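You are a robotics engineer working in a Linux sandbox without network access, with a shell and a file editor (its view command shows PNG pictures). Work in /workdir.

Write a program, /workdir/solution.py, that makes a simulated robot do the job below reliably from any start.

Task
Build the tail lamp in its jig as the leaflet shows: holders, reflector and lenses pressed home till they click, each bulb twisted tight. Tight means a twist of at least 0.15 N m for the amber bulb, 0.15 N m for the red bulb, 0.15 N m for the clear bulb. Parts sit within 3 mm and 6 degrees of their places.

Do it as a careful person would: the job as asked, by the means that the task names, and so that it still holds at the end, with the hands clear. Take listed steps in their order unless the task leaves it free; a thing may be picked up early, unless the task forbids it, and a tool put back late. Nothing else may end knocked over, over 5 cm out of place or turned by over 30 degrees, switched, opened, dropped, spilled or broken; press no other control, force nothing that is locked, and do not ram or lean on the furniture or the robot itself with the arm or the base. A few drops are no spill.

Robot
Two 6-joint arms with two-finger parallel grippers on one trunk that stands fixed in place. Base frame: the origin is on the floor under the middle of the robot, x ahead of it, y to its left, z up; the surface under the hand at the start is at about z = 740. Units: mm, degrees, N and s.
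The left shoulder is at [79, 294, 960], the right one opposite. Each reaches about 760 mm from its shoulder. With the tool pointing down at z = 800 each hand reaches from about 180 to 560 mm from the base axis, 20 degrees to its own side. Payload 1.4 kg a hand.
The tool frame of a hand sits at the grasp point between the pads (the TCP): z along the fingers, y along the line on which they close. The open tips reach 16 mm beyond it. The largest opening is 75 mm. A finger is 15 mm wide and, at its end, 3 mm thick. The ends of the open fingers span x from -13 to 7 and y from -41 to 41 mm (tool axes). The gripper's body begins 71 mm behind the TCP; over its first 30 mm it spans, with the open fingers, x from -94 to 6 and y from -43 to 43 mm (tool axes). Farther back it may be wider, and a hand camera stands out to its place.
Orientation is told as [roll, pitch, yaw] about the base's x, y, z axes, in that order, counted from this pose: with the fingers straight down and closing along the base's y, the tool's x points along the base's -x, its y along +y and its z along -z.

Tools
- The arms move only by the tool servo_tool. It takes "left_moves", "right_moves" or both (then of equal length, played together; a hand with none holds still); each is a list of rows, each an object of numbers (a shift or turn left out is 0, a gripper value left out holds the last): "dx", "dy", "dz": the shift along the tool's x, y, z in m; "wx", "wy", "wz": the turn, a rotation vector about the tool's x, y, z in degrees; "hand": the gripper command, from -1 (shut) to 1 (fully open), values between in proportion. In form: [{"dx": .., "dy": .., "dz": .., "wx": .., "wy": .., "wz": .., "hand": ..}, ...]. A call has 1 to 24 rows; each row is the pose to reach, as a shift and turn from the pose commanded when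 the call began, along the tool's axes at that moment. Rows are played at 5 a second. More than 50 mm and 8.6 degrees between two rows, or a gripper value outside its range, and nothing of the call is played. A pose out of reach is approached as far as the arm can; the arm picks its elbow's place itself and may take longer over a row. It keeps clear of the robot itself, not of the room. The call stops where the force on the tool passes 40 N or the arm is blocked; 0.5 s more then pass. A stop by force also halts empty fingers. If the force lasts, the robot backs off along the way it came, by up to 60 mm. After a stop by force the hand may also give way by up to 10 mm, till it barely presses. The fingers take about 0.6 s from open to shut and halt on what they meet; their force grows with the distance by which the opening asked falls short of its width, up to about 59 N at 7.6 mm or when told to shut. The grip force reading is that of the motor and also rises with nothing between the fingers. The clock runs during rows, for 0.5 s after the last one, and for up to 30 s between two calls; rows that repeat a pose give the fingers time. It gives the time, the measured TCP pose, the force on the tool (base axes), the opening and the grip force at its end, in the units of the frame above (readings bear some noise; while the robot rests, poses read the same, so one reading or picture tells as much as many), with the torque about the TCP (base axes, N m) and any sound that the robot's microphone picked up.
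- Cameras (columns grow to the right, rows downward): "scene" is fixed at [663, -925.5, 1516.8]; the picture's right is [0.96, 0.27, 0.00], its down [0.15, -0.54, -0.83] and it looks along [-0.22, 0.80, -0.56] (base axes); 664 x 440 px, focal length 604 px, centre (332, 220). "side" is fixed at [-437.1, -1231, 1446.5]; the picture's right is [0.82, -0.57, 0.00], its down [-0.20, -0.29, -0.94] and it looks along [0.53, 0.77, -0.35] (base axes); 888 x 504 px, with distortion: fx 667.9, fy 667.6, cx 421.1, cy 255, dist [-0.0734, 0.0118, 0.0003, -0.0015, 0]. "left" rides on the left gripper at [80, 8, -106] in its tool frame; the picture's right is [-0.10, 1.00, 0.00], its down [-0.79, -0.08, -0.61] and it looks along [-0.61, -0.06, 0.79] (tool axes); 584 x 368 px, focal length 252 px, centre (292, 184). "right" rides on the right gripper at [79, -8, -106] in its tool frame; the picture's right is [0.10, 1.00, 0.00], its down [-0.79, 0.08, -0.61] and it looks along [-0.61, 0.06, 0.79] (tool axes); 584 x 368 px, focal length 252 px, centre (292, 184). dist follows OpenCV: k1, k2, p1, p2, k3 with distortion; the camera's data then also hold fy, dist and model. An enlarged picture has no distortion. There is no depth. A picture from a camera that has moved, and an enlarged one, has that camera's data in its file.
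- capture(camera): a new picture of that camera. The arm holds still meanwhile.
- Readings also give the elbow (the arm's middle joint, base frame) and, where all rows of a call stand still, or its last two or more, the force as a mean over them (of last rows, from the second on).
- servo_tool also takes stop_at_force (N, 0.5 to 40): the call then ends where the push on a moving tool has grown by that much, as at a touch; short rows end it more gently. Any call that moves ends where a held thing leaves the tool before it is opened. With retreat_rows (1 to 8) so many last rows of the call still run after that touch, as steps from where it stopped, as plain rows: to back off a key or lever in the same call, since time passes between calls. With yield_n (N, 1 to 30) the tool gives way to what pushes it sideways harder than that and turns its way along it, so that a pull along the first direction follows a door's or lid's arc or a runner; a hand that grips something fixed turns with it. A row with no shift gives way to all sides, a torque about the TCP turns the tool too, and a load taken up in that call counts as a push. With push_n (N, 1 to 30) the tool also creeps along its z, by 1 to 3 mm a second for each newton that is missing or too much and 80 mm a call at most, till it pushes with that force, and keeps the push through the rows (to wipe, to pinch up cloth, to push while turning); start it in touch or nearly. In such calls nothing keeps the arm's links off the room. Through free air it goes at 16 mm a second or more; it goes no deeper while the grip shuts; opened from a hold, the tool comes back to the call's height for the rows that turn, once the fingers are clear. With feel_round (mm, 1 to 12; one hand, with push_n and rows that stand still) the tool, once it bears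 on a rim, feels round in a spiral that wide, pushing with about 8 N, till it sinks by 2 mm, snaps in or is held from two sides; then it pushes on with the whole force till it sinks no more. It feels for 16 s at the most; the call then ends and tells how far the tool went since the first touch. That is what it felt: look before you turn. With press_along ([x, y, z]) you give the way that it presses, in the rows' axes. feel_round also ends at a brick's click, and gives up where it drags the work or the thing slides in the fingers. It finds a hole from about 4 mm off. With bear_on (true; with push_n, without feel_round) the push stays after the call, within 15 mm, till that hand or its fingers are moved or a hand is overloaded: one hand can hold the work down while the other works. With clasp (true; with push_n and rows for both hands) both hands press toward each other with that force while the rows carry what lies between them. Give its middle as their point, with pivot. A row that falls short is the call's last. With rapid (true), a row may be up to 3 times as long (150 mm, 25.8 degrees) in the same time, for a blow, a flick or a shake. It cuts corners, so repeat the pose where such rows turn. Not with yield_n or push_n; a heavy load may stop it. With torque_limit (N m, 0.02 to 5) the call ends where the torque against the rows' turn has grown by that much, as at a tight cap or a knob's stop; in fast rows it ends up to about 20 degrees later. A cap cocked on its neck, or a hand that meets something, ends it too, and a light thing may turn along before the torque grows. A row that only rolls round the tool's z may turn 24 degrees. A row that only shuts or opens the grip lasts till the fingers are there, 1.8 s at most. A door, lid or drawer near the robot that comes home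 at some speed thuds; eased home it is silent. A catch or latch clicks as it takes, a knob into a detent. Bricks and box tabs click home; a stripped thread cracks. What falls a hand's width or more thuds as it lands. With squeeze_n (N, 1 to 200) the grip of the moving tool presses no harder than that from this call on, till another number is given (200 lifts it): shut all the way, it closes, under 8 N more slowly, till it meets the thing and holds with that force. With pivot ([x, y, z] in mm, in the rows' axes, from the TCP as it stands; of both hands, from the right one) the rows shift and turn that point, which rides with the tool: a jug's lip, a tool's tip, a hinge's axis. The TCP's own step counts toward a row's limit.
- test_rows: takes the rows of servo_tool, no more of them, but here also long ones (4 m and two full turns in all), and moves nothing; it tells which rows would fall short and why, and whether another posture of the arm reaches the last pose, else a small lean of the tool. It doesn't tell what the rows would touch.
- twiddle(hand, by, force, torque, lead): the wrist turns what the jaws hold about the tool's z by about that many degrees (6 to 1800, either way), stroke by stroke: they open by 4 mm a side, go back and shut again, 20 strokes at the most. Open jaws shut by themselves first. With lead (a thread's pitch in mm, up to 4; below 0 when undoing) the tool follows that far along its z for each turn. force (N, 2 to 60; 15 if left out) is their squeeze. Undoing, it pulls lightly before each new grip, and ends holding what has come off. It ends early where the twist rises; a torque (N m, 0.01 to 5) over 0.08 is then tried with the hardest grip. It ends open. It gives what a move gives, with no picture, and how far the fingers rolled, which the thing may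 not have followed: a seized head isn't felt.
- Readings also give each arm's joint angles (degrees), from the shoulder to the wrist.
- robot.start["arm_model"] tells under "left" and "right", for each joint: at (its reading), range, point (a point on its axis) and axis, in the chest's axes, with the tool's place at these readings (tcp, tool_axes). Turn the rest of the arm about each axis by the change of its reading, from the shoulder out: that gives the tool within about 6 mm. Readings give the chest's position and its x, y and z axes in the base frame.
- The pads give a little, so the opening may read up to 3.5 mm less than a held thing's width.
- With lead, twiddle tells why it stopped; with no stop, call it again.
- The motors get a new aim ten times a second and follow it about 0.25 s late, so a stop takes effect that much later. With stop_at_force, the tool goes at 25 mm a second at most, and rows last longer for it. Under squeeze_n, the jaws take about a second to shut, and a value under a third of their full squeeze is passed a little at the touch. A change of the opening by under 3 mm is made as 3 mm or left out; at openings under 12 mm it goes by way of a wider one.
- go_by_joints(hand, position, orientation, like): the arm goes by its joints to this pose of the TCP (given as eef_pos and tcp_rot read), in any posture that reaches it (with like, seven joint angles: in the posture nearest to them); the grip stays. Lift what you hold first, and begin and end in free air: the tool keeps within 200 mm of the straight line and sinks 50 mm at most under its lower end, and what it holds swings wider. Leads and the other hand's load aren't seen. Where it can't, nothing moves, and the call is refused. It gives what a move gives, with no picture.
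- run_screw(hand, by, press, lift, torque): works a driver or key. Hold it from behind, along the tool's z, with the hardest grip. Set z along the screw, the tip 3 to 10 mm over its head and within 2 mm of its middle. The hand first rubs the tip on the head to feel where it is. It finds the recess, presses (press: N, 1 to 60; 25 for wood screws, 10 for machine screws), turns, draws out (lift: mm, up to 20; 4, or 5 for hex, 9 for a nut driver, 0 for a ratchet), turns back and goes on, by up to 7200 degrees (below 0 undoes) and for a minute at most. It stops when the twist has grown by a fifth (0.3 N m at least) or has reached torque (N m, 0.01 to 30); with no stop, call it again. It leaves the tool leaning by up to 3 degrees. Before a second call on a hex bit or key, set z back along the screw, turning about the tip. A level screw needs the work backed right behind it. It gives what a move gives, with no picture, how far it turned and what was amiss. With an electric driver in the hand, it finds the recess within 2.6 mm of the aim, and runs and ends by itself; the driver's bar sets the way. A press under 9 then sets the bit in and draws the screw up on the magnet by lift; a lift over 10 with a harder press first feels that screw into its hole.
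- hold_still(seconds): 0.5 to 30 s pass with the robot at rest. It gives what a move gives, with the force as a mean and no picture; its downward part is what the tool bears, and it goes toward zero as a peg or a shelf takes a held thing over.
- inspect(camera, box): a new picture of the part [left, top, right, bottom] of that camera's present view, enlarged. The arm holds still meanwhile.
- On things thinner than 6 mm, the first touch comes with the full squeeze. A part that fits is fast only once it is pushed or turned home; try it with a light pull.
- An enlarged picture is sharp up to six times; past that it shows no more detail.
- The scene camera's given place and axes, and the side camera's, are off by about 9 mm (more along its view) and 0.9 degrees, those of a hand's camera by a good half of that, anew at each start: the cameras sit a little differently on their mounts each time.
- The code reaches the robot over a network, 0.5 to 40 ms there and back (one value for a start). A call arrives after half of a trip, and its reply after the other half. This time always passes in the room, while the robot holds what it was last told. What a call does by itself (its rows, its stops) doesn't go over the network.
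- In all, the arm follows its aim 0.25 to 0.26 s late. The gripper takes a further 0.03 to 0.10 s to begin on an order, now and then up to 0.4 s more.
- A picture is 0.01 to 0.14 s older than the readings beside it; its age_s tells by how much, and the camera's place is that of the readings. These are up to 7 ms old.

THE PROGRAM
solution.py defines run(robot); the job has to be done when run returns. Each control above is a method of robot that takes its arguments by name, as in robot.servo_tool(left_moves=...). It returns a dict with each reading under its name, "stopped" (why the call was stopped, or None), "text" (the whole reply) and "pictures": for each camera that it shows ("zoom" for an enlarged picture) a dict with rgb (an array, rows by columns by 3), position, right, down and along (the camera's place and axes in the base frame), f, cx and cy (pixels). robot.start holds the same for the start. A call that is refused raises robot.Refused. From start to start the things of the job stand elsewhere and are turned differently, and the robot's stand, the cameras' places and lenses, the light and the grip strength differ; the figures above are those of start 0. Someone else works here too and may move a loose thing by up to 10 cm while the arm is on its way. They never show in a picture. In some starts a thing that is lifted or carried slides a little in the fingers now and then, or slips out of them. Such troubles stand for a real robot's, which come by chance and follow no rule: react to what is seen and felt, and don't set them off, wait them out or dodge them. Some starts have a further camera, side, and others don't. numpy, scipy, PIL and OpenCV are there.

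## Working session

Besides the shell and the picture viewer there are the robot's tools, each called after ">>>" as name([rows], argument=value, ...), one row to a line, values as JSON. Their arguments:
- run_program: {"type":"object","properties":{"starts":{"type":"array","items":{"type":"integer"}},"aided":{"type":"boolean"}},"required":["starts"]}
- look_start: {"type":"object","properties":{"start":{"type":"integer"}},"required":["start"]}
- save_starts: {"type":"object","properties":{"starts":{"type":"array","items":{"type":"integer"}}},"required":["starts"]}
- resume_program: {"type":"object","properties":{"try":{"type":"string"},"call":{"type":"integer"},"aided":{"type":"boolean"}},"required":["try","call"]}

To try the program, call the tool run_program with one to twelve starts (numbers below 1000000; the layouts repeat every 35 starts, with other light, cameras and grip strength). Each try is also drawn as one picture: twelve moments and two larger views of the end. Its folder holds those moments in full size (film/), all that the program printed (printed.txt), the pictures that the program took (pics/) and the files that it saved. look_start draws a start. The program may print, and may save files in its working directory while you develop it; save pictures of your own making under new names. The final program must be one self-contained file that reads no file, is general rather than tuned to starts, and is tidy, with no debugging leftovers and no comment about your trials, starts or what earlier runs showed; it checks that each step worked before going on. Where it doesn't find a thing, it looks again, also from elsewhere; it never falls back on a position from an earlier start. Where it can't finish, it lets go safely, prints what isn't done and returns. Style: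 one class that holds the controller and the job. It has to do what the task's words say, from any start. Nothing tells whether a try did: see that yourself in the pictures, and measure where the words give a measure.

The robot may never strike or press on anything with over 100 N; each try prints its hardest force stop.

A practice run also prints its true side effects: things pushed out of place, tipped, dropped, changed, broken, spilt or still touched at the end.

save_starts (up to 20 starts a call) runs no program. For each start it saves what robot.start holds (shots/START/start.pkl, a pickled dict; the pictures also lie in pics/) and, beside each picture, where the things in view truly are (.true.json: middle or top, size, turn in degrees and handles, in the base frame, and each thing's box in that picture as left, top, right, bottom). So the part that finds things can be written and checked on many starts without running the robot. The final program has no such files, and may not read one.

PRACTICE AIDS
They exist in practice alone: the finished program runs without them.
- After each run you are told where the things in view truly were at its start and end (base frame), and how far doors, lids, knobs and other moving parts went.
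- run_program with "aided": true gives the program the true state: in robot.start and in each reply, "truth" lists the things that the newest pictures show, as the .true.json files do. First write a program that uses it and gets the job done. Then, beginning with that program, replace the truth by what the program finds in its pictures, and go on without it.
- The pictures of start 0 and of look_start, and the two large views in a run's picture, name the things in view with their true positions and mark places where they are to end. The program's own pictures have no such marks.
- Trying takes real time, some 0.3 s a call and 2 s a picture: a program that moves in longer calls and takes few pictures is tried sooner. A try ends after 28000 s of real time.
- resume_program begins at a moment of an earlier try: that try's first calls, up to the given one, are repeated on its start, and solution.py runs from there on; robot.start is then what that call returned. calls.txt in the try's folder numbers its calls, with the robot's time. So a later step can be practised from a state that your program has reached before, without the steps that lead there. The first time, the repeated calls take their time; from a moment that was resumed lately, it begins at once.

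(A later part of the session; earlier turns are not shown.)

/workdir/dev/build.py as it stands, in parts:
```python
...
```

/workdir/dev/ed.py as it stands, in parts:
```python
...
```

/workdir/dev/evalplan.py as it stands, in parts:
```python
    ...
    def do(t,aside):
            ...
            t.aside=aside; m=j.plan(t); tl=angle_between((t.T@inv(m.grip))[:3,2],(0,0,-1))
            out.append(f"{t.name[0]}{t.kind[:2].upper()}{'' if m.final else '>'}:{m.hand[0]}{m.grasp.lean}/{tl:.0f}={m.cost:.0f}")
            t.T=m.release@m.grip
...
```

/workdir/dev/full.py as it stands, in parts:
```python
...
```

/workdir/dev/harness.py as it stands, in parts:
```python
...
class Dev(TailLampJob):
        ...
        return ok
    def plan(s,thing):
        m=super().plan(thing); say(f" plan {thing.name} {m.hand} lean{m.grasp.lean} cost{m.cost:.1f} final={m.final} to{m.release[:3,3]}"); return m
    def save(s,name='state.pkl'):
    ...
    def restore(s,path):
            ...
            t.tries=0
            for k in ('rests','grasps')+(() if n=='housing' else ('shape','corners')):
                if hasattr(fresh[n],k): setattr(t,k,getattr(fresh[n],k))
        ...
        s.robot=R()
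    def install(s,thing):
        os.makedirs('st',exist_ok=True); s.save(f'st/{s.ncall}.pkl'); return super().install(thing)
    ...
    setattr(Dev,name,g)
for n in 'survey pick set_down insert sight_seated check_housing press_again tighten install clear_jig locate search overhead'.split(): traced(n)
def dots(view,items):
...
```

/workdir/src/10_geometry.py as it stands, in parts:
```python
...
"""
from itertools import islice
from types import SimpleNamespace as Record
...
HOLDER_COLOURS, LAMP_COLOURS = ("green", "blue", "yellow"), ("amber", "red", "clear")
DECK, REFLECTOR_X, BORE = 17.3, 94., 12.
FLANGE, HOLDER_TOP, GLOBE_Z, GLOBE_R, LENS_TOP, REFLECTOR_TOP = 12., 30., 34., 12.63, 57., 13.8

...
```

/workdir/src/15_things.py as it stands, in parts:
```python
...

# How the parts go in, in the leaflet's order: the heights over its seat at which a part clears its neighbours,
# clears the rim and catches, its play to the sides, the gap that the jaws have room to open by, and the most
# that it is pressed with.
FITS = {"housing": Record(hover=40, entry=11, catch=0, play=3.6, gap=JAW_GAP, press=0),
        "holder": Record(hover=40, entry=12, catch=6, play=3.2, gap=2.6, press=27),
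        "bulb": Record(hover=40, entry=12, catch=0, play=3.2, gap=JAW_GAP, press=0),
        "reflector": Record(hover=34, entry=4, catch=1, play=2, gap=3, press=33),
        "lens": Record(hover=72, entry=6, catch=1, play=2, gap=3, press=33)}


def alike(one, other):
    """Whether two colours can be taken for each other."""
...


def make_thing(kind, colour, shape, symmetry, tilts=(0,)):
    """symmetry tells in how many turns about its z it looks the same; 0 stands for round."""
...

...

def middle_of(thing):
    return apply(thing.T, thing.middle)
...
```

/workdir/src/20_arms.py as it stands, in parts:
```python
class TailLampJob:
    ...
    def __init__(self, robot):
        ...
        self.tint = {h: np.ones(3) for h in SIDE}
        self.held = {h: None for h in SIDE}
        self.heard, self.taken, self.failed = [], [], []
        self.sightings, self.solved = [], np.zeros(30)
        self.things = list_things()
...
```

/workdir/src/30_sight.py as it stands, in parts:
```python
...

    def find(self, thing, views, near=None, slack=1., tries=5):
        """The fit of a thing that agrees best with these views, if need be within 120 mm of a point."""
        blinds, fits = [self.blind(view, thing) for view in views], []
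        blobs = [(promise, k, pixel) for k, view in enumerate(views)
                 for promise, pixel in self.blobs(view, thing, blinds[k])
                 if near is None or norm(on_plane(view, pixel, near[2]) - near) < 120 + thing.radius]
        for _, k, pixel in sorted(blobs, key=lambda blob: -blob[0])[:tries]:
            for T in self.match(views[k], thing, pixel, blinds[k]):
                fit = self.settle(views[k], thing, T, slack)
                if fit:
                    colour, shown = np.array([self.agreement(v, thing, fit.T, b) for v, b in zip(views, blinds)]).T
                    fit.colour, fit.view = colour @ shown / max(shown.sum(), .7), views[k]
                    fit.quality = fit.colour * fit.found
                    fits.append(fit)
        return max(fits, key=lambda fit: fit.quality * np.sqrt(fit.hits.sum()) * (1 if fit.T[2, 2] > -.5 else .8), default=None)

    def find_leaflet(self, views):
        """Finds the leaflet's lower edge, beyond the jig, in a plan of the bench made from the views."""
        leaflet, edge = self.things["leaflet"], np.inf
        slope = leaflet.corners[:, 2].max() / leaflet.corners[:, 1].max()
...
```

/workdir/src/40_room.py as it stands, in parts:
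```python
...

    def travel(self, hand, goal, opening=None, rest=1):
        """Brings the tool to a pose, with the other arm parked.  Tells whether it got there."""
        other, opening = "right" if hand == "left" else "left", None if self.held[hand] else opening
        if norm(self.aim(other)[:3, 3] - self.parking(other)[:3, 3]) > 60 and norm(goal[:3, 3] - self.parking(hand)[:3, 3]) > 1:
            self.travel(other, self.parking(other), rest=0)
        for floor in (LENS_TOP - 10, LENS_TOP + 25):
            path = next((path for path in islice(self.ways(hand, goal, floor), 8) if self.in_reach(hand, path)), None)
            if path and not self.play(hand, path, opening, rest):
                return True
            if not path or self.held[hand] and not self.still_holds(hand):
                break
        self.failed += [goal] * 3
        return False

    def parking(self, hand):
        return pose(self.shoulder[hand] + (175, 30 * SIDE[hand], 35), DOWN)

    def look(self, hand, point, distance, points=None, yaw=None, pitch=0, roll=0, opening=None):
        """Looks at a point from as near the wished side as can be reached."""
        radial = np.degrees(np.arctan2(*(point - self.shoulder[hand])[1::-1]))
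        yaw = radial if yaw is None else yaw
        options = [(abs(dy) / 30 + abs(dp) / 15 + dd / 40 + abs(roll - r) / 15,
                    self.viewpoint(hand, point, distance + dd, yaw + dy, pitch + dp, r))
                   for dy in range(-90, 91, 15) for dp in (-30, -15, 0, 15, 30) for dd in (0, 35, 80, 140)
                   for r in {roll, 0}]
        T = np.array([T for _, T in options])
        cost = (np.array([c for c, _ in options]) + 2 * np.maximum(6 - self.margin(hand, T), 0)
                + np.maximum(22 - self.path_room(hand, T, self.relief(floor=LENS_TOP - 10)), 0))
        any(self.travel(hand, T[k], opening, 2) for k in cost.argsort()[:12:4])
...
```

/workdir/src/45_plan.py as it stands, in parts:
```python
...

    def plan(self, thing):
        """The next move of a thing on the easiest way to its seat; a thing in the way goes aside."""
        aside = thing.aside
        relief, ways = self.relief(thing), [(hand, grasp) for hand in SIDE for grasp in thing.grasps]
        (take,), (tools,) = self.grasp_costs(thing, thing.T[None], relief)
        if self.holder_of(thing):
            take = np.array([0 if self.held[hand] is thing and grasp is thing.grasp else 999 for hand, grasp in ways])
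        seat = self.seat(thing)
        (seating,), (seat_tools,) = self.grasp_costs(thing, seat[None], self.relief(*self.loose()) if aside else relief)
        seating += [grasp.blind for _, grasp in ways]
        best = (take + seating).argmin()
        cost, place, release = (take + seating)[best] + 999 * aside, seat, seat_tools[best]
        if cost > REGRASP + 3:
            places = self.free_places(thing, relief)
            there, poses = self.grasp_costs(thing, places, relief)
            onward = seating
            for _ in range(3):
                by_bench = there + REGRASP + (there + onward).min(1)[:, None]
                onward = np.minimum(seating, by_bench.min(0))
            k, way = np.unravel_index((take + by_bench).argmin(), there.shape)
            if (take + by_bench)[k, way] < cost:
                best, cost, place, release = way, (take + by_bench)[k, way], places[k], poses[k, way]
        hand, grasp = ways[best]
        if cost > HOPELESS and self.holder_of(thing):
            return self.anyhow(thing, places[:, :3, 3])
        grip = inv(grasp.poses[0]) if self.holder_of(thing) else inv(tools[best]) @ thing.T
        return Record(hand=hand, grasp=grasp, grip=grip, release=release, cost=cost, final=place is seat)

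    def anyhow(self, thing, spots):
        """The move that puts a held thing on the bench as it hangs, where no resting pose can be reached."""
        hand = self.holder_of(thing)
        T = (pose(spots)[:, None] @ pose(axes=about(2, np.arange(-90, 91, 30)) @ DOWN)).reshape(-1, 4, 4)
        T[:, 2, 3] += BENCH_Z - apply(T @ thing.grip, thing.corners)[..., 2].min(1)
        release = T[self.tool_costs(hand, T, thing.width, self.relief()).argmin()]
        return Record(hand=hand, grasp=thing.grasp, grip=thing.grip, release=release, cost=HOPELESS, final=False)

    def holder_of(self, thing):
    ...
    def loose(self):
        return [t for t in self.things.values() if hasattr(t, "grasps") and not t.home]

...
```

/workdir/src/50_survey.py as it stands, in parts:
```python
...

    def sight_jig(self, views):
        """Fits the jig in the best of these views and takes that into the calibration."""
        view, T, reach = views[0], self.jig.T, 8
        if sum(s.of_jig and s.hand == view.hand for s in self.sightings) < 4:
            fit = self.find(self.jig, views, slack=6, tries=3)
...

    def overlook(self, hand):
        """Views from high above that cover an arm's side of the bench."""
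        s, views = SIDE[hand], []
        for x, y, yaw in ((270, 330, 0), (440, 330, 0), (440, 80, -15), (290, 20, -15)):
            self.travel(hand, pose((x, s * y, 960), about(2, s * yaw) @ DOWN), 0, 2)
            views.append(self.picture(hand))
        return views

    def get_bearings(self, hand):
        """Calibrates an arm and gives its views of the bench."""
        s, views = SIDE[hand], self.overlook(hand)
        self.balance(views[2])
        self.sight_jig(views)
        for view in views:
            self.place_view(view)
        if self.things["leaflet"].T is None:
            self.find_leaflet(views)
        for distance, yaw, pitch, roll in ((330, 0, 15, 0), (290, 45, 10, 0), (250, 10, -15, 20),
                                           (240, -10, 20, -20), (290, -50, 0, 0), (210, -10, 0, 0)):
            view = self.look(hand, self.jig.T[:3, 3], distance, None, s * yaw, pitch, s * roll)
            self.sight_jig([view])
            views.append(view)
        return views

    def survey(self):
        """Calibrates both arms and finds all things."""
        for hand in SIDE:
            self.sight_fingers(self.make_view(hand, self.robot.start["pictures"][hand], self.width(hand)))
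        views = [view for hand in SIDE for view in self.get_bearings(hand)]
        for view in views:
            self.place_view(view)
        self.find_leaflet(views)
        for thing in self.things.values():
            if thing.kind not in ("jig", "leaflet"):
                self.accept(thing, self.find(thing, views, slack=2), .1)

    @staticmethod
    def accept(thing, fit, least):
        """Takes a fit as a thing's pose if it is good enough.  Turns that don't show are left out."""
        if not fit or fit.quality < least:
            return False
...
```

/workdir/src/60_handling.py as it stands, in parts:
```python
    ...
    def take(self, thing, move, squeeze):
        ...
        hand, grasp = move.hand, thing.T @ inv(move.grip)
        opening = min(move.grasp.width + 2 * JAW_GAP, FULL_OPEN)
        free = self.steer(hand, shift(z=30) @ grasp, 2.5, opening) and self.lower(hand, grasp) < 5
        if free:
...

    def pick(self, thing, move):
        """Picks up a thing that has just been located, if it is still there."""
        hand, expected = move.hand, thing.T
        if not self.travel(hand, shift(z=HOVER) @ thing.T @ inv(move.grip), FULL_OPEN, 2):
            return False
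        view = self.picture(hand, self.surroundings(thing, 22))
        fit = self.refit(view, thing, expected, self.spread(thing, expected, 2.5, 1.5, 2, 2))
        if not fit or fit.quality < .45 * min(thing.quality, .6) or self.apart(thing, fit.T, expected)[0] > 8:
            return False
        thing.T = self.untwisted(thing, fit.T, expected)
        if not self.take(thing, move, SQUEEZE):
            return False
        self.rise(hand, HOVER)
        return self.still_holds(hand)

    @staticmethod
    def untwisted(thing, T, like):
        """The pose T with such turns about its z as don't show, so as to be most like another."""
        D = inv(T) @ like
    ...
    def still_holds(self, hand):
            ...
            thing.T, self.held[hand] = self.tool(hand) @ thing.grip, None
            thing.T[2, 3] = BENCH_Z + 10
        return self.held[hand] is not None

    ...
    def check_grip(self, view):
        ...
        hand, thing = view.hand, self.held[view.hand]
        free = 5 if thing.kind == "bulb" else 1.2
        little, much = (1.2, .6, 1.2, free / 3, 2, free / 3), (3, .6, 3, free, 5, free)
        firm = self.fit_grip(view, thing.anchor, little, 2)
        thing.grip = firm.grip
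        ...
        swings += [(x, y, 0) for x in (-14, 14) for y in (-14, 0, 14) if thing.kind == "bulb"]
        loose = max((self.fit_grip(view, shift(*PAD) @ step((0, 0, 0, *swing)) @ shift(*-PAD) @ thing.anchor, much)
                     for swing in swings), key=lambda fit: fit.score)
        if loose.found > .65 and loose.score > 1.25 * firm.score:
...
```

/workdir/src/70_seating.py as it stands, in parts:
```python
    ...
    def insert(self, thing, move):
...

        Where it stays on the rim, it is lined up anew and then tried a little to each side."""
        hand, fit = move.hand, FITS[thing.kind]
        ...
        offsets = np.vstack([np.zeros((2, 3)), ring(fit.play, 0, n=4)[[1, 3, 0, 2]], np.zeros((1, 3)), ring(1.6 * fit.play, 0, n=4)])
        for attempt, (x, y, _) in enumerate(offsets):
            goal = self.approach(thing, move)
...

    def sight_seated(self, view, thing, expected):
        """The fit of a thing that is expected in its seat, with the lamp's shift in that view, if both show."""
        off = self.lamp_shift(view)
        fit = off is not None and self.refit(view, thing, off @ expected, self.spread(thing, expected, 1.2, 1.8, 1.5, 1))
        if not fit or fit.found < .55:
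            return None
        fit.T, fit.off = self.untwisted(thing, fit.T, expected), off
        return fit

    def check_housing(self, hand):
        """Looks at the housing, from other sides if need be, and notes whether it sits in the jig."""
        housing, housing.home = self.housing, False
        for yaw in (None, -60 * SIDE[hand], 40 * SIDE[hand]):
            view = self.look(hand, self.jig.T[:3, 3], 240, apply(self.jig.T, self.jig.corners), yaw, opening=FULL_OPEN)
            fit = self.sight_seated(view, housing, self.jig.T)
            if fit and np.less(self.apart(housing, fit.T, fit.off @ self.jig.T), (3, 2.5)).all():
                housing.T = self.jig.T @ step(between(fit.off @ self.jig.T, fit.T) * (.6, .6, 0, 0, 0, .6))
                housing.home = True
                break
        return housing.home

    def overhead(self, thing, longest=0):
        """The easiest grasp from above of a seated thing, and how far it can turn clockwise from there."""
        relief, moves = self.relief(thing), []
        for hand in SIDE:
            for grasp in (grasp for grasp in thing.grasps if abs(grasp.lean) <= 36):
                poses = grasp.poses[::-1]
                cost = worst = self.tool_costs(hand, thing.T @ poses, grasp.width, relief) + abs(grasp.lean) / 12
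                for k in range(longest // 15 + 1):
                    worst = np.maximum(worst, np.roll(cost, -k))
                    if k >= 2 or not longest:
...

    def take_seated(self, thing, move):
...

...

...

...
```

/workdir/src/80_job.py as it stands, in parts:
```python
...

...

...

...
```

```bash
cd /workdir/dev; cat > /tmp/e1.py <<'EOF'
from ed import *
# ---- things
cut('15_things.py','# How the parts go in','def alike','''# How the parts go in, in the leaflet's order: the heights over its seat at which a part clears its neighbours,
# clears the rim and catches, its play to the sides, the gap that the jaws have room to open by, the most that
# it is pressed with, and by how many degrees it may lie askew between the open jaws.
FITS = {"housing": Record(hover=40, entry=11, catch=0, play=3.6, gap=JAW_GAP, press=0, skew=0),
        "holder": Record(hover=40, entry=12, catch=6, play=3.2, gap=2.6, press=27, skew=24),
        "bulb": Record(hover=40, entry=12, catch=0, play=2.4, gap=JAW_GAP, press=0, skew=32),
        "reflector": Record(hover=34, entry=4, catch=1, play=2, gap=3, press=33, skew=24),
        "lens": Record(hover=72, entry=6, catch=1, play=2, gap=3, press=33, skew=14)}


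''')
cut('15_things.py','def make_thing','def middle_of','''def make_thing(kind, colour, shape, symmetry, tilts=(0,), falls=()):
    """symmetry tells in how many turns about its z it looks the same; 0 stands for round.

    It rests at one of the tilts, or after a fall at one of the falls."""
    corners = np.vstack([body.corners for body in shape.solids])
    middle = (corners.min(0) + corners.max(0)) / 2
    rests = []
    for tilt in tilts + falls:
        T = turn(1, tilt) @ shift(*-middle)
        rests.append(shift(z=-apply(T, corners)[:, 2].min()) @ T)
    return Record(kind=kind, colour=colour, shape=shape, symmetry=symmetry, rests=rests[:len(tilts)], all_rests=rests,
                  corners=corners, middle=middle, radius=norm(corners - middle, axis=1).max(),
                  T=None, home=False, placed=False, aside=False, tries=0, misses=0)


def make_grasps(thing, point, width, leans, spin=0, floor=0, cost=0., seats=True):
    """The ways to hold a thing at a point.  Each has the tool's poses in the thing's axes for all turns that don't show.

    Coming from above, the fingers stay higher on the thing than floor.  A grasp is worse for seating
    where the hand's camera sees a bulb's base hidden behind its globe."""
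    turns = turn(2, np.linspace(0, 360, thing.symmetry or 24, endpoint=False))
    grasps = []
    for lean in leans:
        G = shift(*point) @ turn(2, spin) @ turn(1, lean) @ pose(axes=DOWN) @ shift(*-PAD)
        if abs(lean) < 75:
            G = shift(z=max(floor - apply(G, hand_points(width)[:36])[:, 2].min(), 0)) @ G
        grasps.append(Record(poses=turns @ G, point=point, width=width, lean=lean,
                             cost=cost + (thing.kind in ("reflector", "lens")) * (lean / 30) ** 2 * seats,
                             seating=4 * (thing.kind == "bulb" and 12 < lean < 60) if seats else 999))
    return grasps


def list_things():
    things = {"jig": make_thing("jig", "brown", jig_shape(), 1),
              "leaflet": make_thing("leaflet", "white", leaflet_shape(), 1),
              "board": make_thing("board", "wood", board_shape(), 1),
              "housing": make_thing("housing", "black", housing_shape(), 1)}
    for colour in LAMP_COLOURS:
        things[colour + " lens"] = make_thing("lens", colour + " glass", lens_shape(colour), 4)
    for colour in HOLDER_COLOURS:
        things[colour + " holder"] = make_thing("holder", colour, holder_shape(colour), 0, (0, 101.6, 88), (180,))
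    things["reflector"] = make_thing("reflector", "red", reflector_shape(), 2)
    for colour in LAMP_COLOURS:
        things[colour + " bulb"] = make_thing("bulb", colour, bulb_shape(colour), 0, (81,))
    holds = {"housing": [((x, 0, 10), 57.6, range(-36, 37, 12), spin, 2.5, abs(x) / 30)
                         for x in (0, -30, 30) for spin in (0, 180)],
             "holder": [((0, 0, 25), 25.6, range(-120, 121, 6), 0, 19)],
             "bulb": [((0, 0, GLOBE_Z), 2 * GLOBE_R, range(-96, 97, 6))],
             "reflector": [((0, 0, 10), 45.6, range(-48, 49, 12), 0, 5.3), ((0, 0, 10), 30, range(-48, 49, 12), 90, 5.3, .3)],
             "lens": [((0, 0, 38), 56, range(-48, 49, 12)), ((-12, 0, 46), 56, (-60, -54, -48), 0, 0, 3, False)]}
    for name, thing in things.items():
        thing.name = name
        thing.grasps = [grasp for hold in holds.get(thing.kind, ()) for grasp in make_grasps(thing, *hold)]
    return things


def askew(thing, point, degrees):
    """A thing's pose when it is turned on the spot about one of its points."""
    spot = shift(*apply(thing.T, point))
    return spot @ turn(2, degrees) @ inv(spot) @ thing.T


''')
sub('10_geometry.py','FLANGE, HOLDER_TOP,','THREAD, STEADY = 2.8, .7\nFLANGE, HOLDER_TOP,')
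sub('10_geometry.py','THREAD, STEADY = 2.8, .7\n','')
sub('10_geometry.py','DECK, REFLECTOR_X, BORE = 17.3, 94., 12.','DECK, REFLECTOR_X, BORE, THREAD = 17.3, 94., 12., 2.8')
sub('10_geometry.py','from itertools import islice','from itertools import chain, islice, tee')
# ---- sight
sub('30_sight.py',"np.sqrt(fit.hits.sum()) * (1 if fit.T[2, 2] > -.5 else .8), default=None)","np.sqrt(fit.hits.sum()) * (1 if fit.T[2, 2] > -.5 else .9),\n                   default=None)")
# ---- room
cut('40_room.py','    def travel','    def look','''    def travel(self, hand, goal, opening=None, rest=1):
        """Brings the tool to a pose, with the other arm parked.  Tells whether it got there.

        Where the robot can follow none of the paths, it goes half way and tries anew from there."""
        other, opening = "right" if hand == "left" else "left", None if self.held[hand] else opening
        if norm(self.aim(other)[:3, 3] - self.parking(other)[:3, 3]) > 60 and norm(between(goal, self.parking(hand))) > 1:
            self.travel(other, self.parking(other), rest=0)
        for floor in (LENS_TOP - 10, LENS_TOP + 25, LENS_TOP + 25):
            whole, again = tee(islice(self.ways(hand, goal, floor), 8))
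            halves = (path[:len(path) // 2] for path in again if len(path) > 5)
            path = next((path for path in chain(whole, halves) if self.in_reach(hand, path)), None)
            if not path:
                break
            arrives = norm(between(path[-1], goal)) < 1
            if not self.play(hand, path, opening, rest if arrives else 2):
                if arrives:
                    return True
                self.take_stock(hand)
            if self.held[hand] and not self.still_holds(hand):
                return False
        self.failed += [goal] * 3
        return False

    def parking(self, hand):
        return pose(self.shoulder[hand] + (205, 30 * SIDE[hand], 35), about(1, -9) @ DOWN)

''')
sub('40_room.py','''for dp in (-30, -15, 0, 15, 30) for dd in (0, 35, 80, 140)
                   for r in {roll, 0}]
        T = np.array([T for _, T in options])
        cost = (np.array([c for c, _ in options]) + 2 * np.maximum(6 - self.margin(hand, T), 0)
''','''for dp in range(-45, 31, 15) for dd in (0, 35, 80, 140, 220)
                   for r in {roll, 0}]
        T = np.array([T for _, T in options])
        margin = self.margin(hand, T)
        cost = (np.array([c for c, _ in options]) + 2 * np.maximum(6 - margin, 0) + 20 * ramp(margin, 3, 0)
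''')
# ---- plan
cut('45_plan.py','    def plan(self','    def anyhow','''    def plan(self, thing):
        """The next move of a thing on the easiest way to its seat; a thing in the way goes aside.

        A thing that is hard to take may be taken askew, which the closing jaws put right, and set down nearer."""
        relief, ways = self.relief(thing), [(hand, grasp) for hand in SIDE for grasp in thing.grasps]
        skews = FITS[thing.kind].skew * np.array([0, -.5, .5, -1, 1])
        lies = askew(thing, thing.grasps[0].point, skews)
        takes, tools = self.grasp_costs(thing, lies, relief)
        takes += np.where(skews, 6 + np.abs(skews) / 4, 0)[:, None]
        if self.holder_of(thing):
            takes[:] = [0 if self.held[hand] is thing and grasp is thing.grasp else 999 for hand, grasp in ways]
        seat = self.seat(thing)
        (seating,), (seat_tools,) = self.grasp_costs(thing, seat[None], self.relief(*self.loose()) if thing.aside else relief)
        seating += [grasp.seating for _, grasp in ways]
        best, lie = (takes[0] + seating).argmin(), 0
        cost, place, release = (takes[0] + seating)[best] + 999 * thing.aside, seat, seat_tools[best]
        if cost > REGRASP + 3:
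            places = self.free_places(thing, relief)
            there, poses = self.grasp_costs(thing, places, relief)
            onward = seating
            for _ in range(3):
                by_bench = there + REGRASP + (there + onward).min(1)[:, None]
                onward = np.minimum(seating, by_bench.min(0))
            total = takes.min(0) + by_bench
            k, way = np.unravel_index(total.argmin(), total.shape)
            if total[k, way] < cost:
                best, lie, cost, place, release = way, takes[:, way].argmin(), total[k, way], places[k], poses[k, way]
        hand, grasp = ways[best]
        if cost > HOPELESS and self.holder_of(thing):
            return self.anyhow(thing, places[:, :3, 3])
        if cost > HOPELESS:
            hand = min(SIDE, key=lambda hand: norm(middle_of(thing) - self.shoulder[hand]))
        grip = inv(grasp.poses[0]) if self.holder_of(thing) else inv(tools[lie, best]) @ lies[lie]
        return Record(hand=hand, grasp=grasp, grip=grip, skew=skews[lie], release=release, cost=cost, final=place is seat)

''')
sub('45_plan.py','hasattr(t, "grasps") and not t.home','t.grasps and not t.home')
EOF
python3 /tmp/e1.py; grep -n "blind" ../src/45_plan.py ../src/6* ../src/7*
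```

```text
../src/45_plan.py:63:        seating += [grasp.blind for _, grasp in ways]Traceback (most recent call last):
  File "/tmp/e1.py", line 1, in <module>
    from ed import *
ModuleNotFoundError: No module named 'ed'
```

```bash
cd /workdir/dev; export PYTHONPATH=/workdir/dev; sed -i 's/T=None, home=False, placed=False, aside=False, tries=0, misses=0)/T=None, home=False, aside=False, tries=0)/' /tmp/e1.py; python3 /tmp/e1.py; cat > /tmp/e2.py <<'EOF'
from ed import *
cut('30_sight.py','    def find(self','    def find_leaflet','''    def find(self, thing, views, near=None, slack=1., tries=5):
        """The fit of a thing that agrees best with these views, if need be within 120 mm of a pose."""
        blinds, fits = [self.blind(view, thing) for view in views], []
        spot = None if near is None else apply(near, thing.middle)
        blobs = [(promise, k, pixel) for k, view in enumerate(views)
                 for promise, pixel in self.blobs(view, thing, blinds[k])
                 if near is None or norm(on_plane(view, pixel, spot[2]) - spot) < 120 + thing.radius]
        guesses = [(k, T) for _, k, pixel in sorted(blobs, key=lambda blob: -blob[0])[:tries]
                   for T in self.match(views[k], thing, pixel, blinds[k])]
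        for k, T in guesses + [(0, near)] * (near is not None):
            fit = self.settle(views[k], thing, T, slack)
            if fit:
                colour, shown = np.array([self.agreement(v, thing, fit.T, b) for v, b in zip(views, blinds)]).T
                fit.colour, fit.view = colour @ shown / max(shown.sum(), .7), views[k]
                fit.quality = fit.colour * fit.found
                fits.append(fit)
        return max(fits, key=lambda fit: fit.quality * np.sqrt(fit.hits.sum()), default=None)

''')
cut('50_survey.py','    def overlook',None,'''    def overlook(self, hand):
        """Views from high above that cover an arm's side of the bench, each time from other places."""
        s, views, aside = SIDE[hand], [], (0, 1, -1)[self.rounds[hand] % 3]
        self.rounds[hand] += 1
        for x, y, yaw in ((270, 330, 0), (440, 330, 0), (440, 80, -15), (290, 20, -15)):
            self.travel(hand, pose((x, s * (y + 40 * aside), 960), about(2, s * (yaw - 15 * aside)) @ DOWN), 0, 2)
            views.append(self.picture(hand))
        return views

    def get_bearings(self, hand):
        """Calibrates an arm and gives its views of the bench."""
        s, views = SIDE[hand], self.overlook(hand)
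        self.balance(views[2])
        if not self.sight_jig(views) and self.jig.T is None:
            return views
        for view in views:
            self.place_view(view)
        if self.things["leaflet"].T is None:
            self.find_leaflet(views)
        for distance, yaw, pitch, roll in ((330, 0, 15, 0), (290, 45, 10, 0), (250, 10, -15, 20),
                                           (240, -10, 20, -20), (290, -50, 0, 0), (210, -10, 0, 0)):
            view = self.look(hand, self.jig.T[:3, 3], distance, None, s * yaw, pitch, s * roll)
            self.sight_jig([view])
            views.append(view)
        return views

    def survey(self):
        """Calibrates both arms and finds all things.  Tells whether it found the jig."""
        views = []
        for hand in SIDE:
            self.sight_fingers(self.make_view(hand, self.robot.start["pictures"][hand], self.width(hand)))
        for hand in 3 * list(SIDE):
            if self.jig_sightings(hand) < 4:
                views += self.get_bearings(hand)
        if self.jig.T is None:
            return False
        for view in views:
            self.place_view(view)
        self.find_leaflet(views)
        for thing in self.things.values():
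            if thing.kind not in ("jig", "leaflet"):
                self.accept(thing, self.find(thing, views, slack=2), .1)
        return True

    @staticmethod
    def accept(thing, fit, least):
        """Takes a fit as a thing's pose if it is good enough.

        Turns that don't show are left out, and a thing that all but rests is taken to rest."""
        if not fit or fit.quality < least:
            return False
        axes = fit.T[:3, :3]
        if not thing.symmetry:
            x, y, z = axes[:, 2]
            axes = about(2, np.degrees(np.arctan2(y, x))) @ about(1, angle_between((x, y, z), (0, 0, 1)))
        up = max((rest[2, :3] for rest in thing.rests), key=lambda up: up @ axes[2])
        thing.leans = angle_between(up, axes[2]) > (3 if thing.grasps else 15)
        level = step(np.r_[0, 0, 0, np.degrees(np.cross(up, axes[2])) * (not thing.leans)])
        thing.T, thing.quality = pose(apply(fit.T, thing.middle), axes) @ level @ shift(*-thing.middle), fit.quality
        if not thing.grasps:
            thing.T[2, 3] = BENCH_Z
        return True

    def surroundings(self, thing, by):
        return middle_of(thing) + (thing.radius + by) * np.vstack([np.eye(3)[:2], -np.eye(3)[:2], (0, 0, .4), (0, 0, -.4)])

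    def examine(self, thing, view):
        """The best fit of a thing near its last place, resting or leaning."""
        fit = self.find(thing, [view], thing.T, tries=3)
        if fit and fit.quality < .6:
            leaning = self.find(thing, [view], fit.T, slack=8, tries=2)
            if leaning and leaning.quality > 1.15 * fit.quality:
                return leaning
        return fit

    def locate(self, thing):
        """Finds a thing and its neighbours in a close look; searches the bench if it has gone.

        A poor fit will do at last, but never on the lamp, where the hand could take something else for it."""
        for attempt in range(6):
            if attempt > 2:
                thing.rests = thing.all_rests
            if thing.T is None and not self.search(thing):
                return False
            hand, spot = self.plan(thing).hand, middle_of(thing)
            radial = np.degrees(np.arctan2(*(spot - self.shoulder[hand])[1::-1]))
            view = self.look(hand, spot, max(185, 2.1 * thing.radius), self.surroundings(thing, 45),
                             radial + (0, 0, 45, -45, 80, -80)[attempt], 10, opening=FULL_OPEN)
            fit = self.examine(thing, view)
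            on_lamp = fit and self.support(thing, apply(fit.T, thing.middle)) > BENCH_Z + BOARD_TOP + 5
            if self.accept(thing, fit, .45 if on_lamp else .35 if attempt < 3 else .2):
                if norm(middle_of(thing) - spot) < 35:
                    for other in self.loose():
                        if other is not thing and other.T is not None and norm(middle_of(other) - spot) < 75:
                            self.accept(other, self.find(other, [view], other.T, tries=2), .4)
                    return True
            elif not self.accept(thing, self.find(thing, [self.picture(hand)], thing.T, slack=2), .15) or attempt == 3:
                thing.T = None if attempt % 2 else thing.T
        return False

    def search(self, thing):
        """Looks over the whole bench for a thing."""
        views = []
        for hand in SIDE:
            views += self.overlook(hand)
            if self.accept(thing, self.find(thing, views, slack=2), .4):
                return True
        return self.accept(thing, self.find(thing, views, slack=4, tries=10), .1)
''')
sub('50_survey.py','''    def sight_jig(self, views):''','''    def jig_sightings(self, hand):
        return sum(s.of_jig and s.hand == hand for s in self.sightings)

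    def sight_jig(self, views):''')
sub('50_survey.py','if sum(s.of_jig and s.hand == view.hand for s in self.sightings) < 4:','if self.jig_sightings(view.hand) < 4:')
sub('20_arms.py','''        self.held = {h: None for h in SIDE}
''','''        self.held = {h: None for h in SIDE}
        self.rounds = {h: 0 for h in SIDE}
''')
# ---- handling
sub('60_handling.py','opening = min(move.grasp.width + 2 * JAW_GAP, FULL_OPEN)\n        free','opening = min(move.grasp.width + 2 * JAW_GAP + abs(move.skew), FULL_OPEN)\n        free')
cut('60_handling.py','    def pick','    @staticmethod','''    def pick(self, thing, move):
        """Picks up a thing that has just been located, if it is still there."""
        hand, expected, point = move.hand, thing.T, thing.grasps[0].point
        if not self.travel(hand, shift(z=HOVER) @ askew(thing, point, move.skew) @ inv(move.grip), FULL_OPEN, 2):
            return False
        view = self.picture(hand, self.surroundings(thing, 22))
        fit = self.refit(view, thing, expected, self.spread(thing, expected, 2.5, 1.5, 2 if thing.leans else .7, 2))
        if (not fit or fit.quality < .45 * min(thing.quality, .6)
                or self.apart(thing, fit.T, expected)[0] > (8 if fit.quality < .6 else 15)):
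            return False
        thing.T = self.untwisted(thing, fit.T, expected)
        thing.T = askew(thing, point, move.skew)
        if not self.take(thing, move, FIRM if thing.kind == "bulb" else SQUEEZE):
            return False
        self.rise(hand, HOVER)
        return self.still_holds(hand)

''')
sub('60_handling.py','''            thing.T[2, 3] = BENCH_Z + 10
''','''            thing.T[2, 3], thing.rests = BENCH_Z + 10, thing.all_rests
''')
sub('60_handling.py','''        free = 5 if thing.kind == "bulb" else 1.2
        little, much = (1.2, .6, 1.2, free / 3, 2, free / 3), (3, .6, 3, free, 5, free)
''','''        free, swing = (5, .7) if thing.kind == "bulb" else (1.2, 2)
        little, much = (1.2, .6, 1.2, free / 3, swing, free / 3), (3, .6, 3, free, 5, free)
''')
sub('60_handling.py','step((0, 0, 0, *swing)) @ shift(*-PAD) @ thing.anchor, much)\n                     for swing in swings)','step((0, 0, 0, *spin)) @ shift(*-PAD) @ thing.anchor, much)\n                     for spin in swings)')
# ---- seating
sub('70_seating.py','''        Where it stays on the rim, it is lined up anew and then tried a little to each side."""''','''        Where it stays on the rim, it is lined up anew and then tried a little to each side.  A bulb
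        swings between the pads at such a touch, so it gets only one try from each grasp."""''')
sub('70_seating.py','''        for attempt, (x, y, _) in enumerate(offsets):''','''        for attempt, (x, y, _) in enumerate(offsets[thing.tries - 1:thing.tries] if thing.kind == "bulb" else offsets):''')
cut('70_seating.py','    def sight_seated','    def overhead','''    def sight_seated(self, view, thing, expected):
        """The fit of a thing that is expected in its seat, with the lamp's shift in that view, if both show."""
        off = self.lamp_shift(view)
        if off is None:
            return None
        for spread in ((1.2, 1.8, 1.5, 1), (3.5, 3, 7, 3)):
            fit = self.refit(view, thing, off @ expected, self.spread(thing, expected, *spread))
            if fit and fit.found > .55 and fit.colour > .3:
                fit.T, fit.off = self.untwisted(thing, fit.T, expected), off
                return fit
        return None

    def sightings_of(self, thing, expected):
        """The fits of a thing that is expected in its seat, from one side after the other."""
        hand = "left" if self.jig.T[1, 3] > 0 else "right"
        hand = min(SIDE, key=lambda h: (norm(self.aim(h)[:3, 3] - self.parking(h)[:3, 3]) < 60, h != hand))
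        for yaw in (None, -60 * SIDE[hand], 40 * SIDE[hand]):
            view = self.look(hand, self.jig.T[:3, 3], 240, apply(self.jig.T, self.jig.corners), yaw, opening=FULL_OPEN)
            fit = self.sight_seated(view, thing, expected)
            if fit:
                yield fit

    def check_housing(self):
        """Looks at the housing and notes whether it sits in the jig."""
        housing, housing.home = self.housing, False
        for fit in self.sightings_of(housing, self.jig.T):
            if np.less(self.apart(housing, fit.T, fit.off @ self.jig.T), (3, 2.5)).all():
                housing.T = self.jig.T @ step(between(fit.off @ self.jig.T, fit.T) * (.6, .6, 0, 0, 0, .6))
                housing.home = True
                break
        return housing.home

    def left_standing(self, thing):
        """Whether a part that was let go in its seat is still seen there, straight or not."""
        if thing is self.housing or thing.T is None or self.holder_of(thing) or self.apart(thing, thing.T, self.seat(thing))[0] > 12:
            return False
        fit = next(self.sightings_of(thing, thing.T), None)
        if fit and self.apart(thing, fit.T, fit.off @ self.seat(thing))[1] > 7:
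            thing.T = inv(fit.off) @ fit.T
        return bool(fit)

''')
sub('70_seating.py','grip=inv(poses[worst.argmin()]), stroke=15 * k,\n                                            cost','grip=inv(poses[worst.argmin()]), skew=0,\n                                            stroke=15 * k, cost')
cut('70_seating.py','    def press_again','    def twist','''    def reseat(self, thing):
        """Takes a thing that stands in its seat with a straighter grasp, and seats it anew."""
        move = self.overhead(thing)
        move.release = self.seat(thing) @ inv(move.grip)
        return self.take_seated(thing, move) and self.insert(thing, move)

''')
cut('70_seating.py','    def tighten',None,'''    def tighten(self, bulb):
        """Twists a bulb that stands in its holder, stroke by stroke, till it is felt to bear the torque.

        A stop that comes before the thread can have run out has to be felt twice."""
        standing, turned = bulb.T, 0
        for _ in range(7):
            move = self.overhead(bulb, 165)
            if not self.take_seated(bulb, move):
                bulb.T = standing
                return False
            hand, start, torque = move.hand, self.tool(move.hand), 0
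            self.bear(hand, start, BEARING / 2)
            self.bear(hand, start, BEARING)
            if self.twist(hand, np.arange(5, move.stroke - 9, 5), torque_limit=TIGHT + .03):
                self.bear(hand, self.tool(hand), BEARING)
                for _ in range(10):
                    self.twist(hand, [.9])
                    torque = self.reading[hand + "_moment"][2] - WRIST_FRICTION
                    if torque > TIGHT + .02:
                        break
            turned += norm(between(start, self.tool(hand))[3:])
            self.ease(hand)
            self.let_go(hand)
            bulb.T = standing
            if torque >= TIGHT:
                if turned > 60:
                    return True
                turned = 60
        return False
''')
cut('80_job.py','    def install','    def lay_down','''    def install(self, thing):
        """Fetches, seats and fastens one part, and sees that it sits."""
        self.heard.clear()
        if not self.left_standing(thing):
            move = (thing is not self.housing or self.clear_jig()) and self.fetch(thing)
            if not move or not self.insert(thing, move):
                return False
        if thing is self.housing:
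            return self.check_housing()
        seat = self.seat(thing)
        if thing.kind == "bulb":
            fast = (self.apart(thing, thing.T, seat)[1] < 7 or self.reseat(thing)) and self.tighten(thing)
            seat = shift(z=-THREAD) @ seat
        else:
            fast = self.clicked() or self.reseat(thing) and self.clicked()
        if fast:
            self.housing.shape = join(self.housing.shape, moved(thing.shape, inv(self.housing.T) @ seat))
            thing.T, thing.home = None, True
            self.check_housing()
        return fast

''')
cut('80_job.py','    def build',None,'''    def attempt(self, action, *arguments):
        """Runs a step.  One that the robot refuses, or that can't be worked out from the pictures, has failed."""
        try:
            return action(*arguments)
        except (self.robot.Refused, ValueError, IndexError) as trouble:
            print(f"{action.__name__} failed: {trouble}")
            for hand in SIDE:
                self.take_stock(hand, slack=True)
            return False

    def build(self, parts):
        """Installs the parts in their order; a part that fails is tried anew a few times."""
        while not all(thing.home for thing in parts):
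            thing = next(thing for thing in parts if not thing.home)
            thing.tries += 1
            if thing.tries > 7:
                return
            if not self.attempt(self.install, thing):
                self.attempt(self.lay_down)
                if self.housing.home:
                    self.attempt(self.check_housing)
                if thing.tries > 1:
                    thing.rests = thing.all_rests

    def run(self):
        parts = sorted((t for t in self.things.values() if t.kind in FITS), key=lambda t: list(FITS).index(t.kind))
        if self.attempt(self.survey) or self.attempt(self.survey):
            self.build(parts)
        self.attempt(self.lay_down, True)
        for hand in SIDE:
            self.attempt(self.travel, hand, self.parking(hand))
        undone = [thing.name for thing in parts if not thing.home]
        print("Not done: " + ", ".join(undone) if undone else "The tail lamp is built.")
''')
EOF
python3 /tmp/e2.py; sed -i 's/check_housing press_again/check_housing reseat left_standing/' harness.py; python3 - <<'EOF'
from ed import *
sub('/workdir/dev/harness.py',"    def plan(s,thing):","""    def lower(s,hand,goal,force=10):
        r=super().lower(hand,goal,force); say(f' lower left{r:.1f} {s.held[hand] and s.held[hand].name}'); return r
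    def attempt(s,action,*a):
        def g(*a):
            try: return action(*a)
            except Exception: say(traceback.format_exc(),show=True); raise
        g.__name__=action.__name__
        return super().attempt(g,*a)
    def plan(s,thing):""")
sub('/workdir/dev/harness.py',"final={m.final} to","final={m.final} skew{getattr(m,'skew',0):.0f} to")
sub('/workdir/dev/harness.py',"for k in ('rests','grasps')+","for k in ('all_rests','grasps')+")
sub('/workdir/dev/evalplan.py',"/{tl:.0f}={m.cost:.0f}","/{tl:.0f}{'s' if m.skew else ''}={m.cost:.0f}")
EOF
python3 build.py; python3 evalplan.py 3 13 24 28
```

```text
Traceback (most recent call last):
  File "/workdir/dev/evalplan.py", line 1, in <module>
    from devtools import *
  File "/workdir/dev/devtools.py", line 1, in <module>
    import sys,pickle,time,cv2,numpy as np
ModuleNotFoundError: No module named 'cv2'
```

```bash
cd /workdir/dev; echo $PYTHONPATH; python3 evalplan.py 3 13 24 28
```

```text
3 5 hHO>:r0/0=7 hHO:r12/12=2 gHO:r-30/30=2 bHO:r-24/24=1 yHO:r-18/18=1 aBU>:r96/15s=26 aBU:r-54/27=4 rBU>:r84/15=32 rBU:r-54/27=4 cBU>:r78/3=12 cBU:r-54/27=4 rRE:r12/12=1 aLE:l24/24=4 rLE>:l-54/54=21 rLE:r24/24=4 cLE>:l0/0=7 cLE:r12/12=2
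13 4 gHO>:l-12/12=5 yHO>:r-30/30=8 hHO:l12/12=1 gHO:l6/6=0 bHO:r-42/42=5 yHO:l-24/24=1 aBU:r-60/21=4 rBU:r-60/21=5 cBU:r-60/25=24 rRE:r24/24=4 aLE:l-12/12=1 rLE>:l-54/54=21 rLE:l12/12=3 cLE:l-36/36=7
24 5 hHO:l12/12=0 gHO:l6/6=0 bHO>:l102/0=35 bHO:l-60/42=30 yHO:l12/12=1 aBU>:r54/27=11 aBU:l-54/27=4 rBU>:r36/45=14 rBU:r-54/27=4 cBU:l36/45=9 rRE:l-24/24=8 aLE:l-36/36=6 rLE:l0/0=2 cLE:l12/12=3
28 4 bHO>:l-18/18=7 hHO:r-36/36=100 gHO:r-42/42=4 bHO:l-24/24=1 yHO:r-24/24=1 aBU>:r-84/3=9 aBU:r-54/27=4 rBU:r-60/21=5 cBU:r-54/27=4 rRE:r-24/24=7 aLE:l-24/24=3 rLE:l-48/48=12 cLE>:l0/0=9 cLE:r24/24=4
```

```bash
cd /workdir/dev; python3 - <<'EOF'
from ed import *
sub('15_things.py','''                         for x in (0, -30, 30) for spin in (0, 180)],
''','''                         for x in (0, -30, 30) for spin in (0, 180)]
                        + [((x, 0, 20), 47.5, (-54, -48, -36), spin, DECK - .5, 6, False)
                           for x in SOCKET_X[1:] for spin in (90, -90)],
''')
EOF
python3 build.py; python3 evalplan.py 28; cat > /tmp/mc.py <<'EOF'
import sys; sys.path.insert(0,'/workdir/dev')
from evalplan import *
rng=np.random.default_rng(1); n=0; bad=[]
for s in range(35):
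    j=setup(s,rng)
    for t in j.loose():
        if t.T is None: continue
        d=min(norm((middle_of(t)-j.shoulder[h])[:2]) for h in SIDE)
        n+=1
        if d<520 and d>250: continue
        T0=t.T
        for k in range(3):
            a=rng.uniform(0,6.28); r=rng.uniform(40,100)*(k>0); t.T=shift(r*np.cos(a),r*np.sin(a))@T0
            rel=j.relief(*[o for o in j.loose()]); lies=askew(t,t.grasps[0].point,FITS[t.kind].skew*np.array([0,-.5,.5,-1,1]))
            c=j.grasp_costs(t,lies,rel)[0].min()
            if c>30: print(s,t.name,k,middle_of(t),round(min(norm((middle_of(t)-j.shoulder[h])[:2]) for h in SIDE)),round(c),flush=True)
        t.T=T0
print(n)
EOF
python3 /tmp/mc.py
```

```text
28 4 bHO>:l-18/18=7 hHO>:r-48/48=25 hHO:l12/12=2 gHO:r-42/42=4 bHO:l-24/24=1 yHO:r-24/24=1 aBU>:r-84/3=9 aBU:r-54/27=4 rBU:r-60/21=5 cBU:r-54/27=4 rRE:r-24/24=7 aLE:l-24/24=3 rLE:l-48/48=12 cLE>:l0/0=9 cLE:r24/24=4
3 red bulb 2 [597.9 -91.5 750.9] 577 35
8 amber bulb 2 [ 562.7 -131.4  750.9] 530 33
11 amber bulb 2 [ 337.2 -270.5  750.9] 279 34
12 yellow holder 2 [ 290.7 -260.7  755.7] 234 34
12 red bulb 2 [ 306.5 -311.1  750.9] 247 34
13 red lens 1 [798.  314.8 768. ] 738 99
14 clear bulb 2 [550.7  25.  750.9] 563 33
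16 green holder 0 [757. -39. 755.] 744 99
16 green holder 2 [836.6 -56.6 755. ] 814 99
16 clear bulb 2 [612.4   8.5 750.9] 625 42
22 amber bulb 1 [435.   55.4 750.9] 448 31
23 amber bulb 0 [ 641.  -277.   750.9] 581 99
23 amber bulb 1 [ 638.3 -192.3  750.9] 588 99
29 amber bulb 1 [549.5  20.  750.9] 564 32
30 red bulb 1 [595.3  46.1 750.9] 592 99
30 clear bulb 1 [121.1 161.5 750.9] 151 99
34 red bulb 1 [622.7  86.8 750.9] 602 99
385
```

```bash
cd /workdir/dev; python3 - <<'EOF'
from ed import *
cut('15_things.py','def make_grasps','def list_things','''def make_grasps(thing, hold, width, leans, floor=-np.inf, cost=0., seats=True):
    """The ways to grip a thing.  Each has the tool's poses in the thing's axes for all turns that don't show.

    The hold's origin comes between the pads, which close along its y.  Coming from above, the fingers
    stay higher on the thing than floor.  A grasp is worse for seating where the hand's camera sees a
    bulb's base hidden behind its globe."""
    turns = turn(2, np.linspace(0, 360, thing.symmetry or 24, endpoint=False))
    grasps = []
    for lean in leans:
        G = hold @ turn(1, lean) @ pose(axes=DOWN) @ shift(*-PAD)
        if abs(lean) < 75:
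            G = shift(z=max(floor - apply(G, hand_points(width)[:36])[:, 2].min(), 0)) @ G
        grasps.append(Record(poses=turns @ G, point=hold[:3, 3], width=width, lean=lean,
                             cost=cost + (thing.kind in ("reflector", "lens")) * (lean / 30) ** 2 * seats,
                             seating=4 * (thing.kind == "bulb" and 12 < lean < 60) if seats else 999))
    return grasps


''')
cut('15_things.py','    holds = {','    for name, thing in things.items():','''    # The holds that can't seat a part serve to bring it nearer: by a socket's walls, by the ends, by the upper edge.
    holds = {"housing": [(shift(x, 0, 10) @ turn(2, spin), 57.6, range(-36, 37, 12), 2.5, abs(x) / 30)
                         for x in (0, -30, 30) for spin in (0, 180)]
                        + [(shift(x, 0, 20) @ turn(2, spin), 47.5, (-54, -48, -36), DECK - .5, 6, False)
                           for x in SOCKET_X[1:] for spin in (90, -90)],
             "holder": [(shift(z=25), 25.6, range(-120, 121, 6), 19)]
                       + [(shift(z=15) @ turn(0, s), HOLDER_TOP, [0], -np.inf, 5, False) for s in (90, -90)],
             "bulb": [(shift(z=GLOBE_Z), 2 * GLOBE_R, range(-96, 97, 6))]
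                     + [(shift(z=23.5) @ turn(0, s), 47, [0], -np.inf, 5, False) for s in (90, -90)],
             "reflector": [(shift(z=10), 45.6, range(-48, 49, 12), 5.3),
                           (shift(z=10) @ turn(2, 90), 30, range(-48, 49, 12), 5.3, .3)],
             "lens": [(shift(z=38), 56, range(-48, 49, 12)), (shift(-12, 0, 46), 56, (-60, -54, -48), 0, 3, False)]}
''')
sub('15_things.py','press=0, skew=32','press=0, skew=26')
sub('70_seating.py','if abs(grasp.lean) <= 36):','if abs(grasp.lean) <= 36 and grasp.seating < HOPELESS):')
EOF
python3 build.py; python3 /tmp/mc.py; python3 evalplan.py 23 30 34 12
```

```text
3 red bulb 2 [597.9 -91.5 750.9] 577 35
8 amber bulb 2 [ 562.7 -131.4  750.9] 530 33
11 amber bulb 2 [ 337.2 -270.5  750.9] 279 34
12 yellow holder 2 [ 290.7 -260.7  755.7] 234 34
12 red bulb 2 [ 306.5 -311.1  750.9] 247 31
13 red lens 1 [798.  314.8 768. ] 738 99
14 clear bulb 2 [550.7  25.  750.9] 563 34
16 green holder 0 [757. -39. 755.] 744 99
16 green holder 2 [836.6 -56.6 755. ] 814 99
16 clear bulb 2 [612.4   8.5 750.9] 625 44
22 amber bulb 1 [435.   55.4 750.9] 448 31
23 amber bulb 0 [ 641.  -277.   750.9] 581 32
23 amber bulb 1 [ 638.3 -192.3  750.9] 588 33
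29 amber bulb 1 [549.5  20.  750.9] 564 35
30 red bulb 1 [595.3  46.1 750.9] 592 34
30 clear bulb 1 [121.1 161.5 750.9] 151 87
34 red bulb 1 [622.7  86.8 750.9] 602 35
385
23 4 hHO:r-36/36=6 gHO:r-42/42=4 bHO:r-30/30=2 yHO:r-24/24=1 aBU>:r42/39s=22 aBU:r-54/27=4 rBU:r-54/27=4 cBU>:r-96/15=10 cBU:r-54/27=4 rRE:r-36/36=6 aLE:l-24/24=3 rLE:l-48/48=12 cLE>:l-12/12=9 cLE:r24/24=3
30 5 bHO>:l0/0=5 yHO>:l0/0=5 aBU>:l-84/3=9 hHO:l0/0=0 gHO:r-42/42=4 bHO:l0/0=0 yHO:l0/0=0 aBU:l-54/27=4 rBU:l48/33=8 cBU:l-60/21=8 rRE:l-24/24=3 aLE:l0/0=0 rLE:l-24/24=3 cLE:l0/0=0
34 4 hHO:l24/24=3 gHO:r-30/30=2 bHO:l0/0=0 yHO:r6/6=0 aBU>:r-84/3=9 aBU:r-54/27=4 rBU>:r96/21=31 rBU:r-54/27=4 cBU>:r-90/9=9 cBU:r-54/27=4 rRE:l-12/12=2 aLE:l-36/36=6 rLE:l0/0=0 cLE:l-12/12=1
12 4 hHO:l0/0=2 gHO>:l84/18=33 gHO:l54/48=27 bHO:r6/6=0 yHO>:r-90/12=41 yHO:r-60/42=34 aBU:r-60/21=5 rBU:r-60/21=6 cBU:r48/33=8 rRE:r0/0=0 aLE:l0/0=0 rLE:l0/0=0 cLE:l-12/12=1
```

```bash
cd /workdir; python3 dev/build.py; cp dev/full.py solution.py; python3 -m pyflakes dev/job.py 2>/dev/null | head
```

```text
(no output)
```

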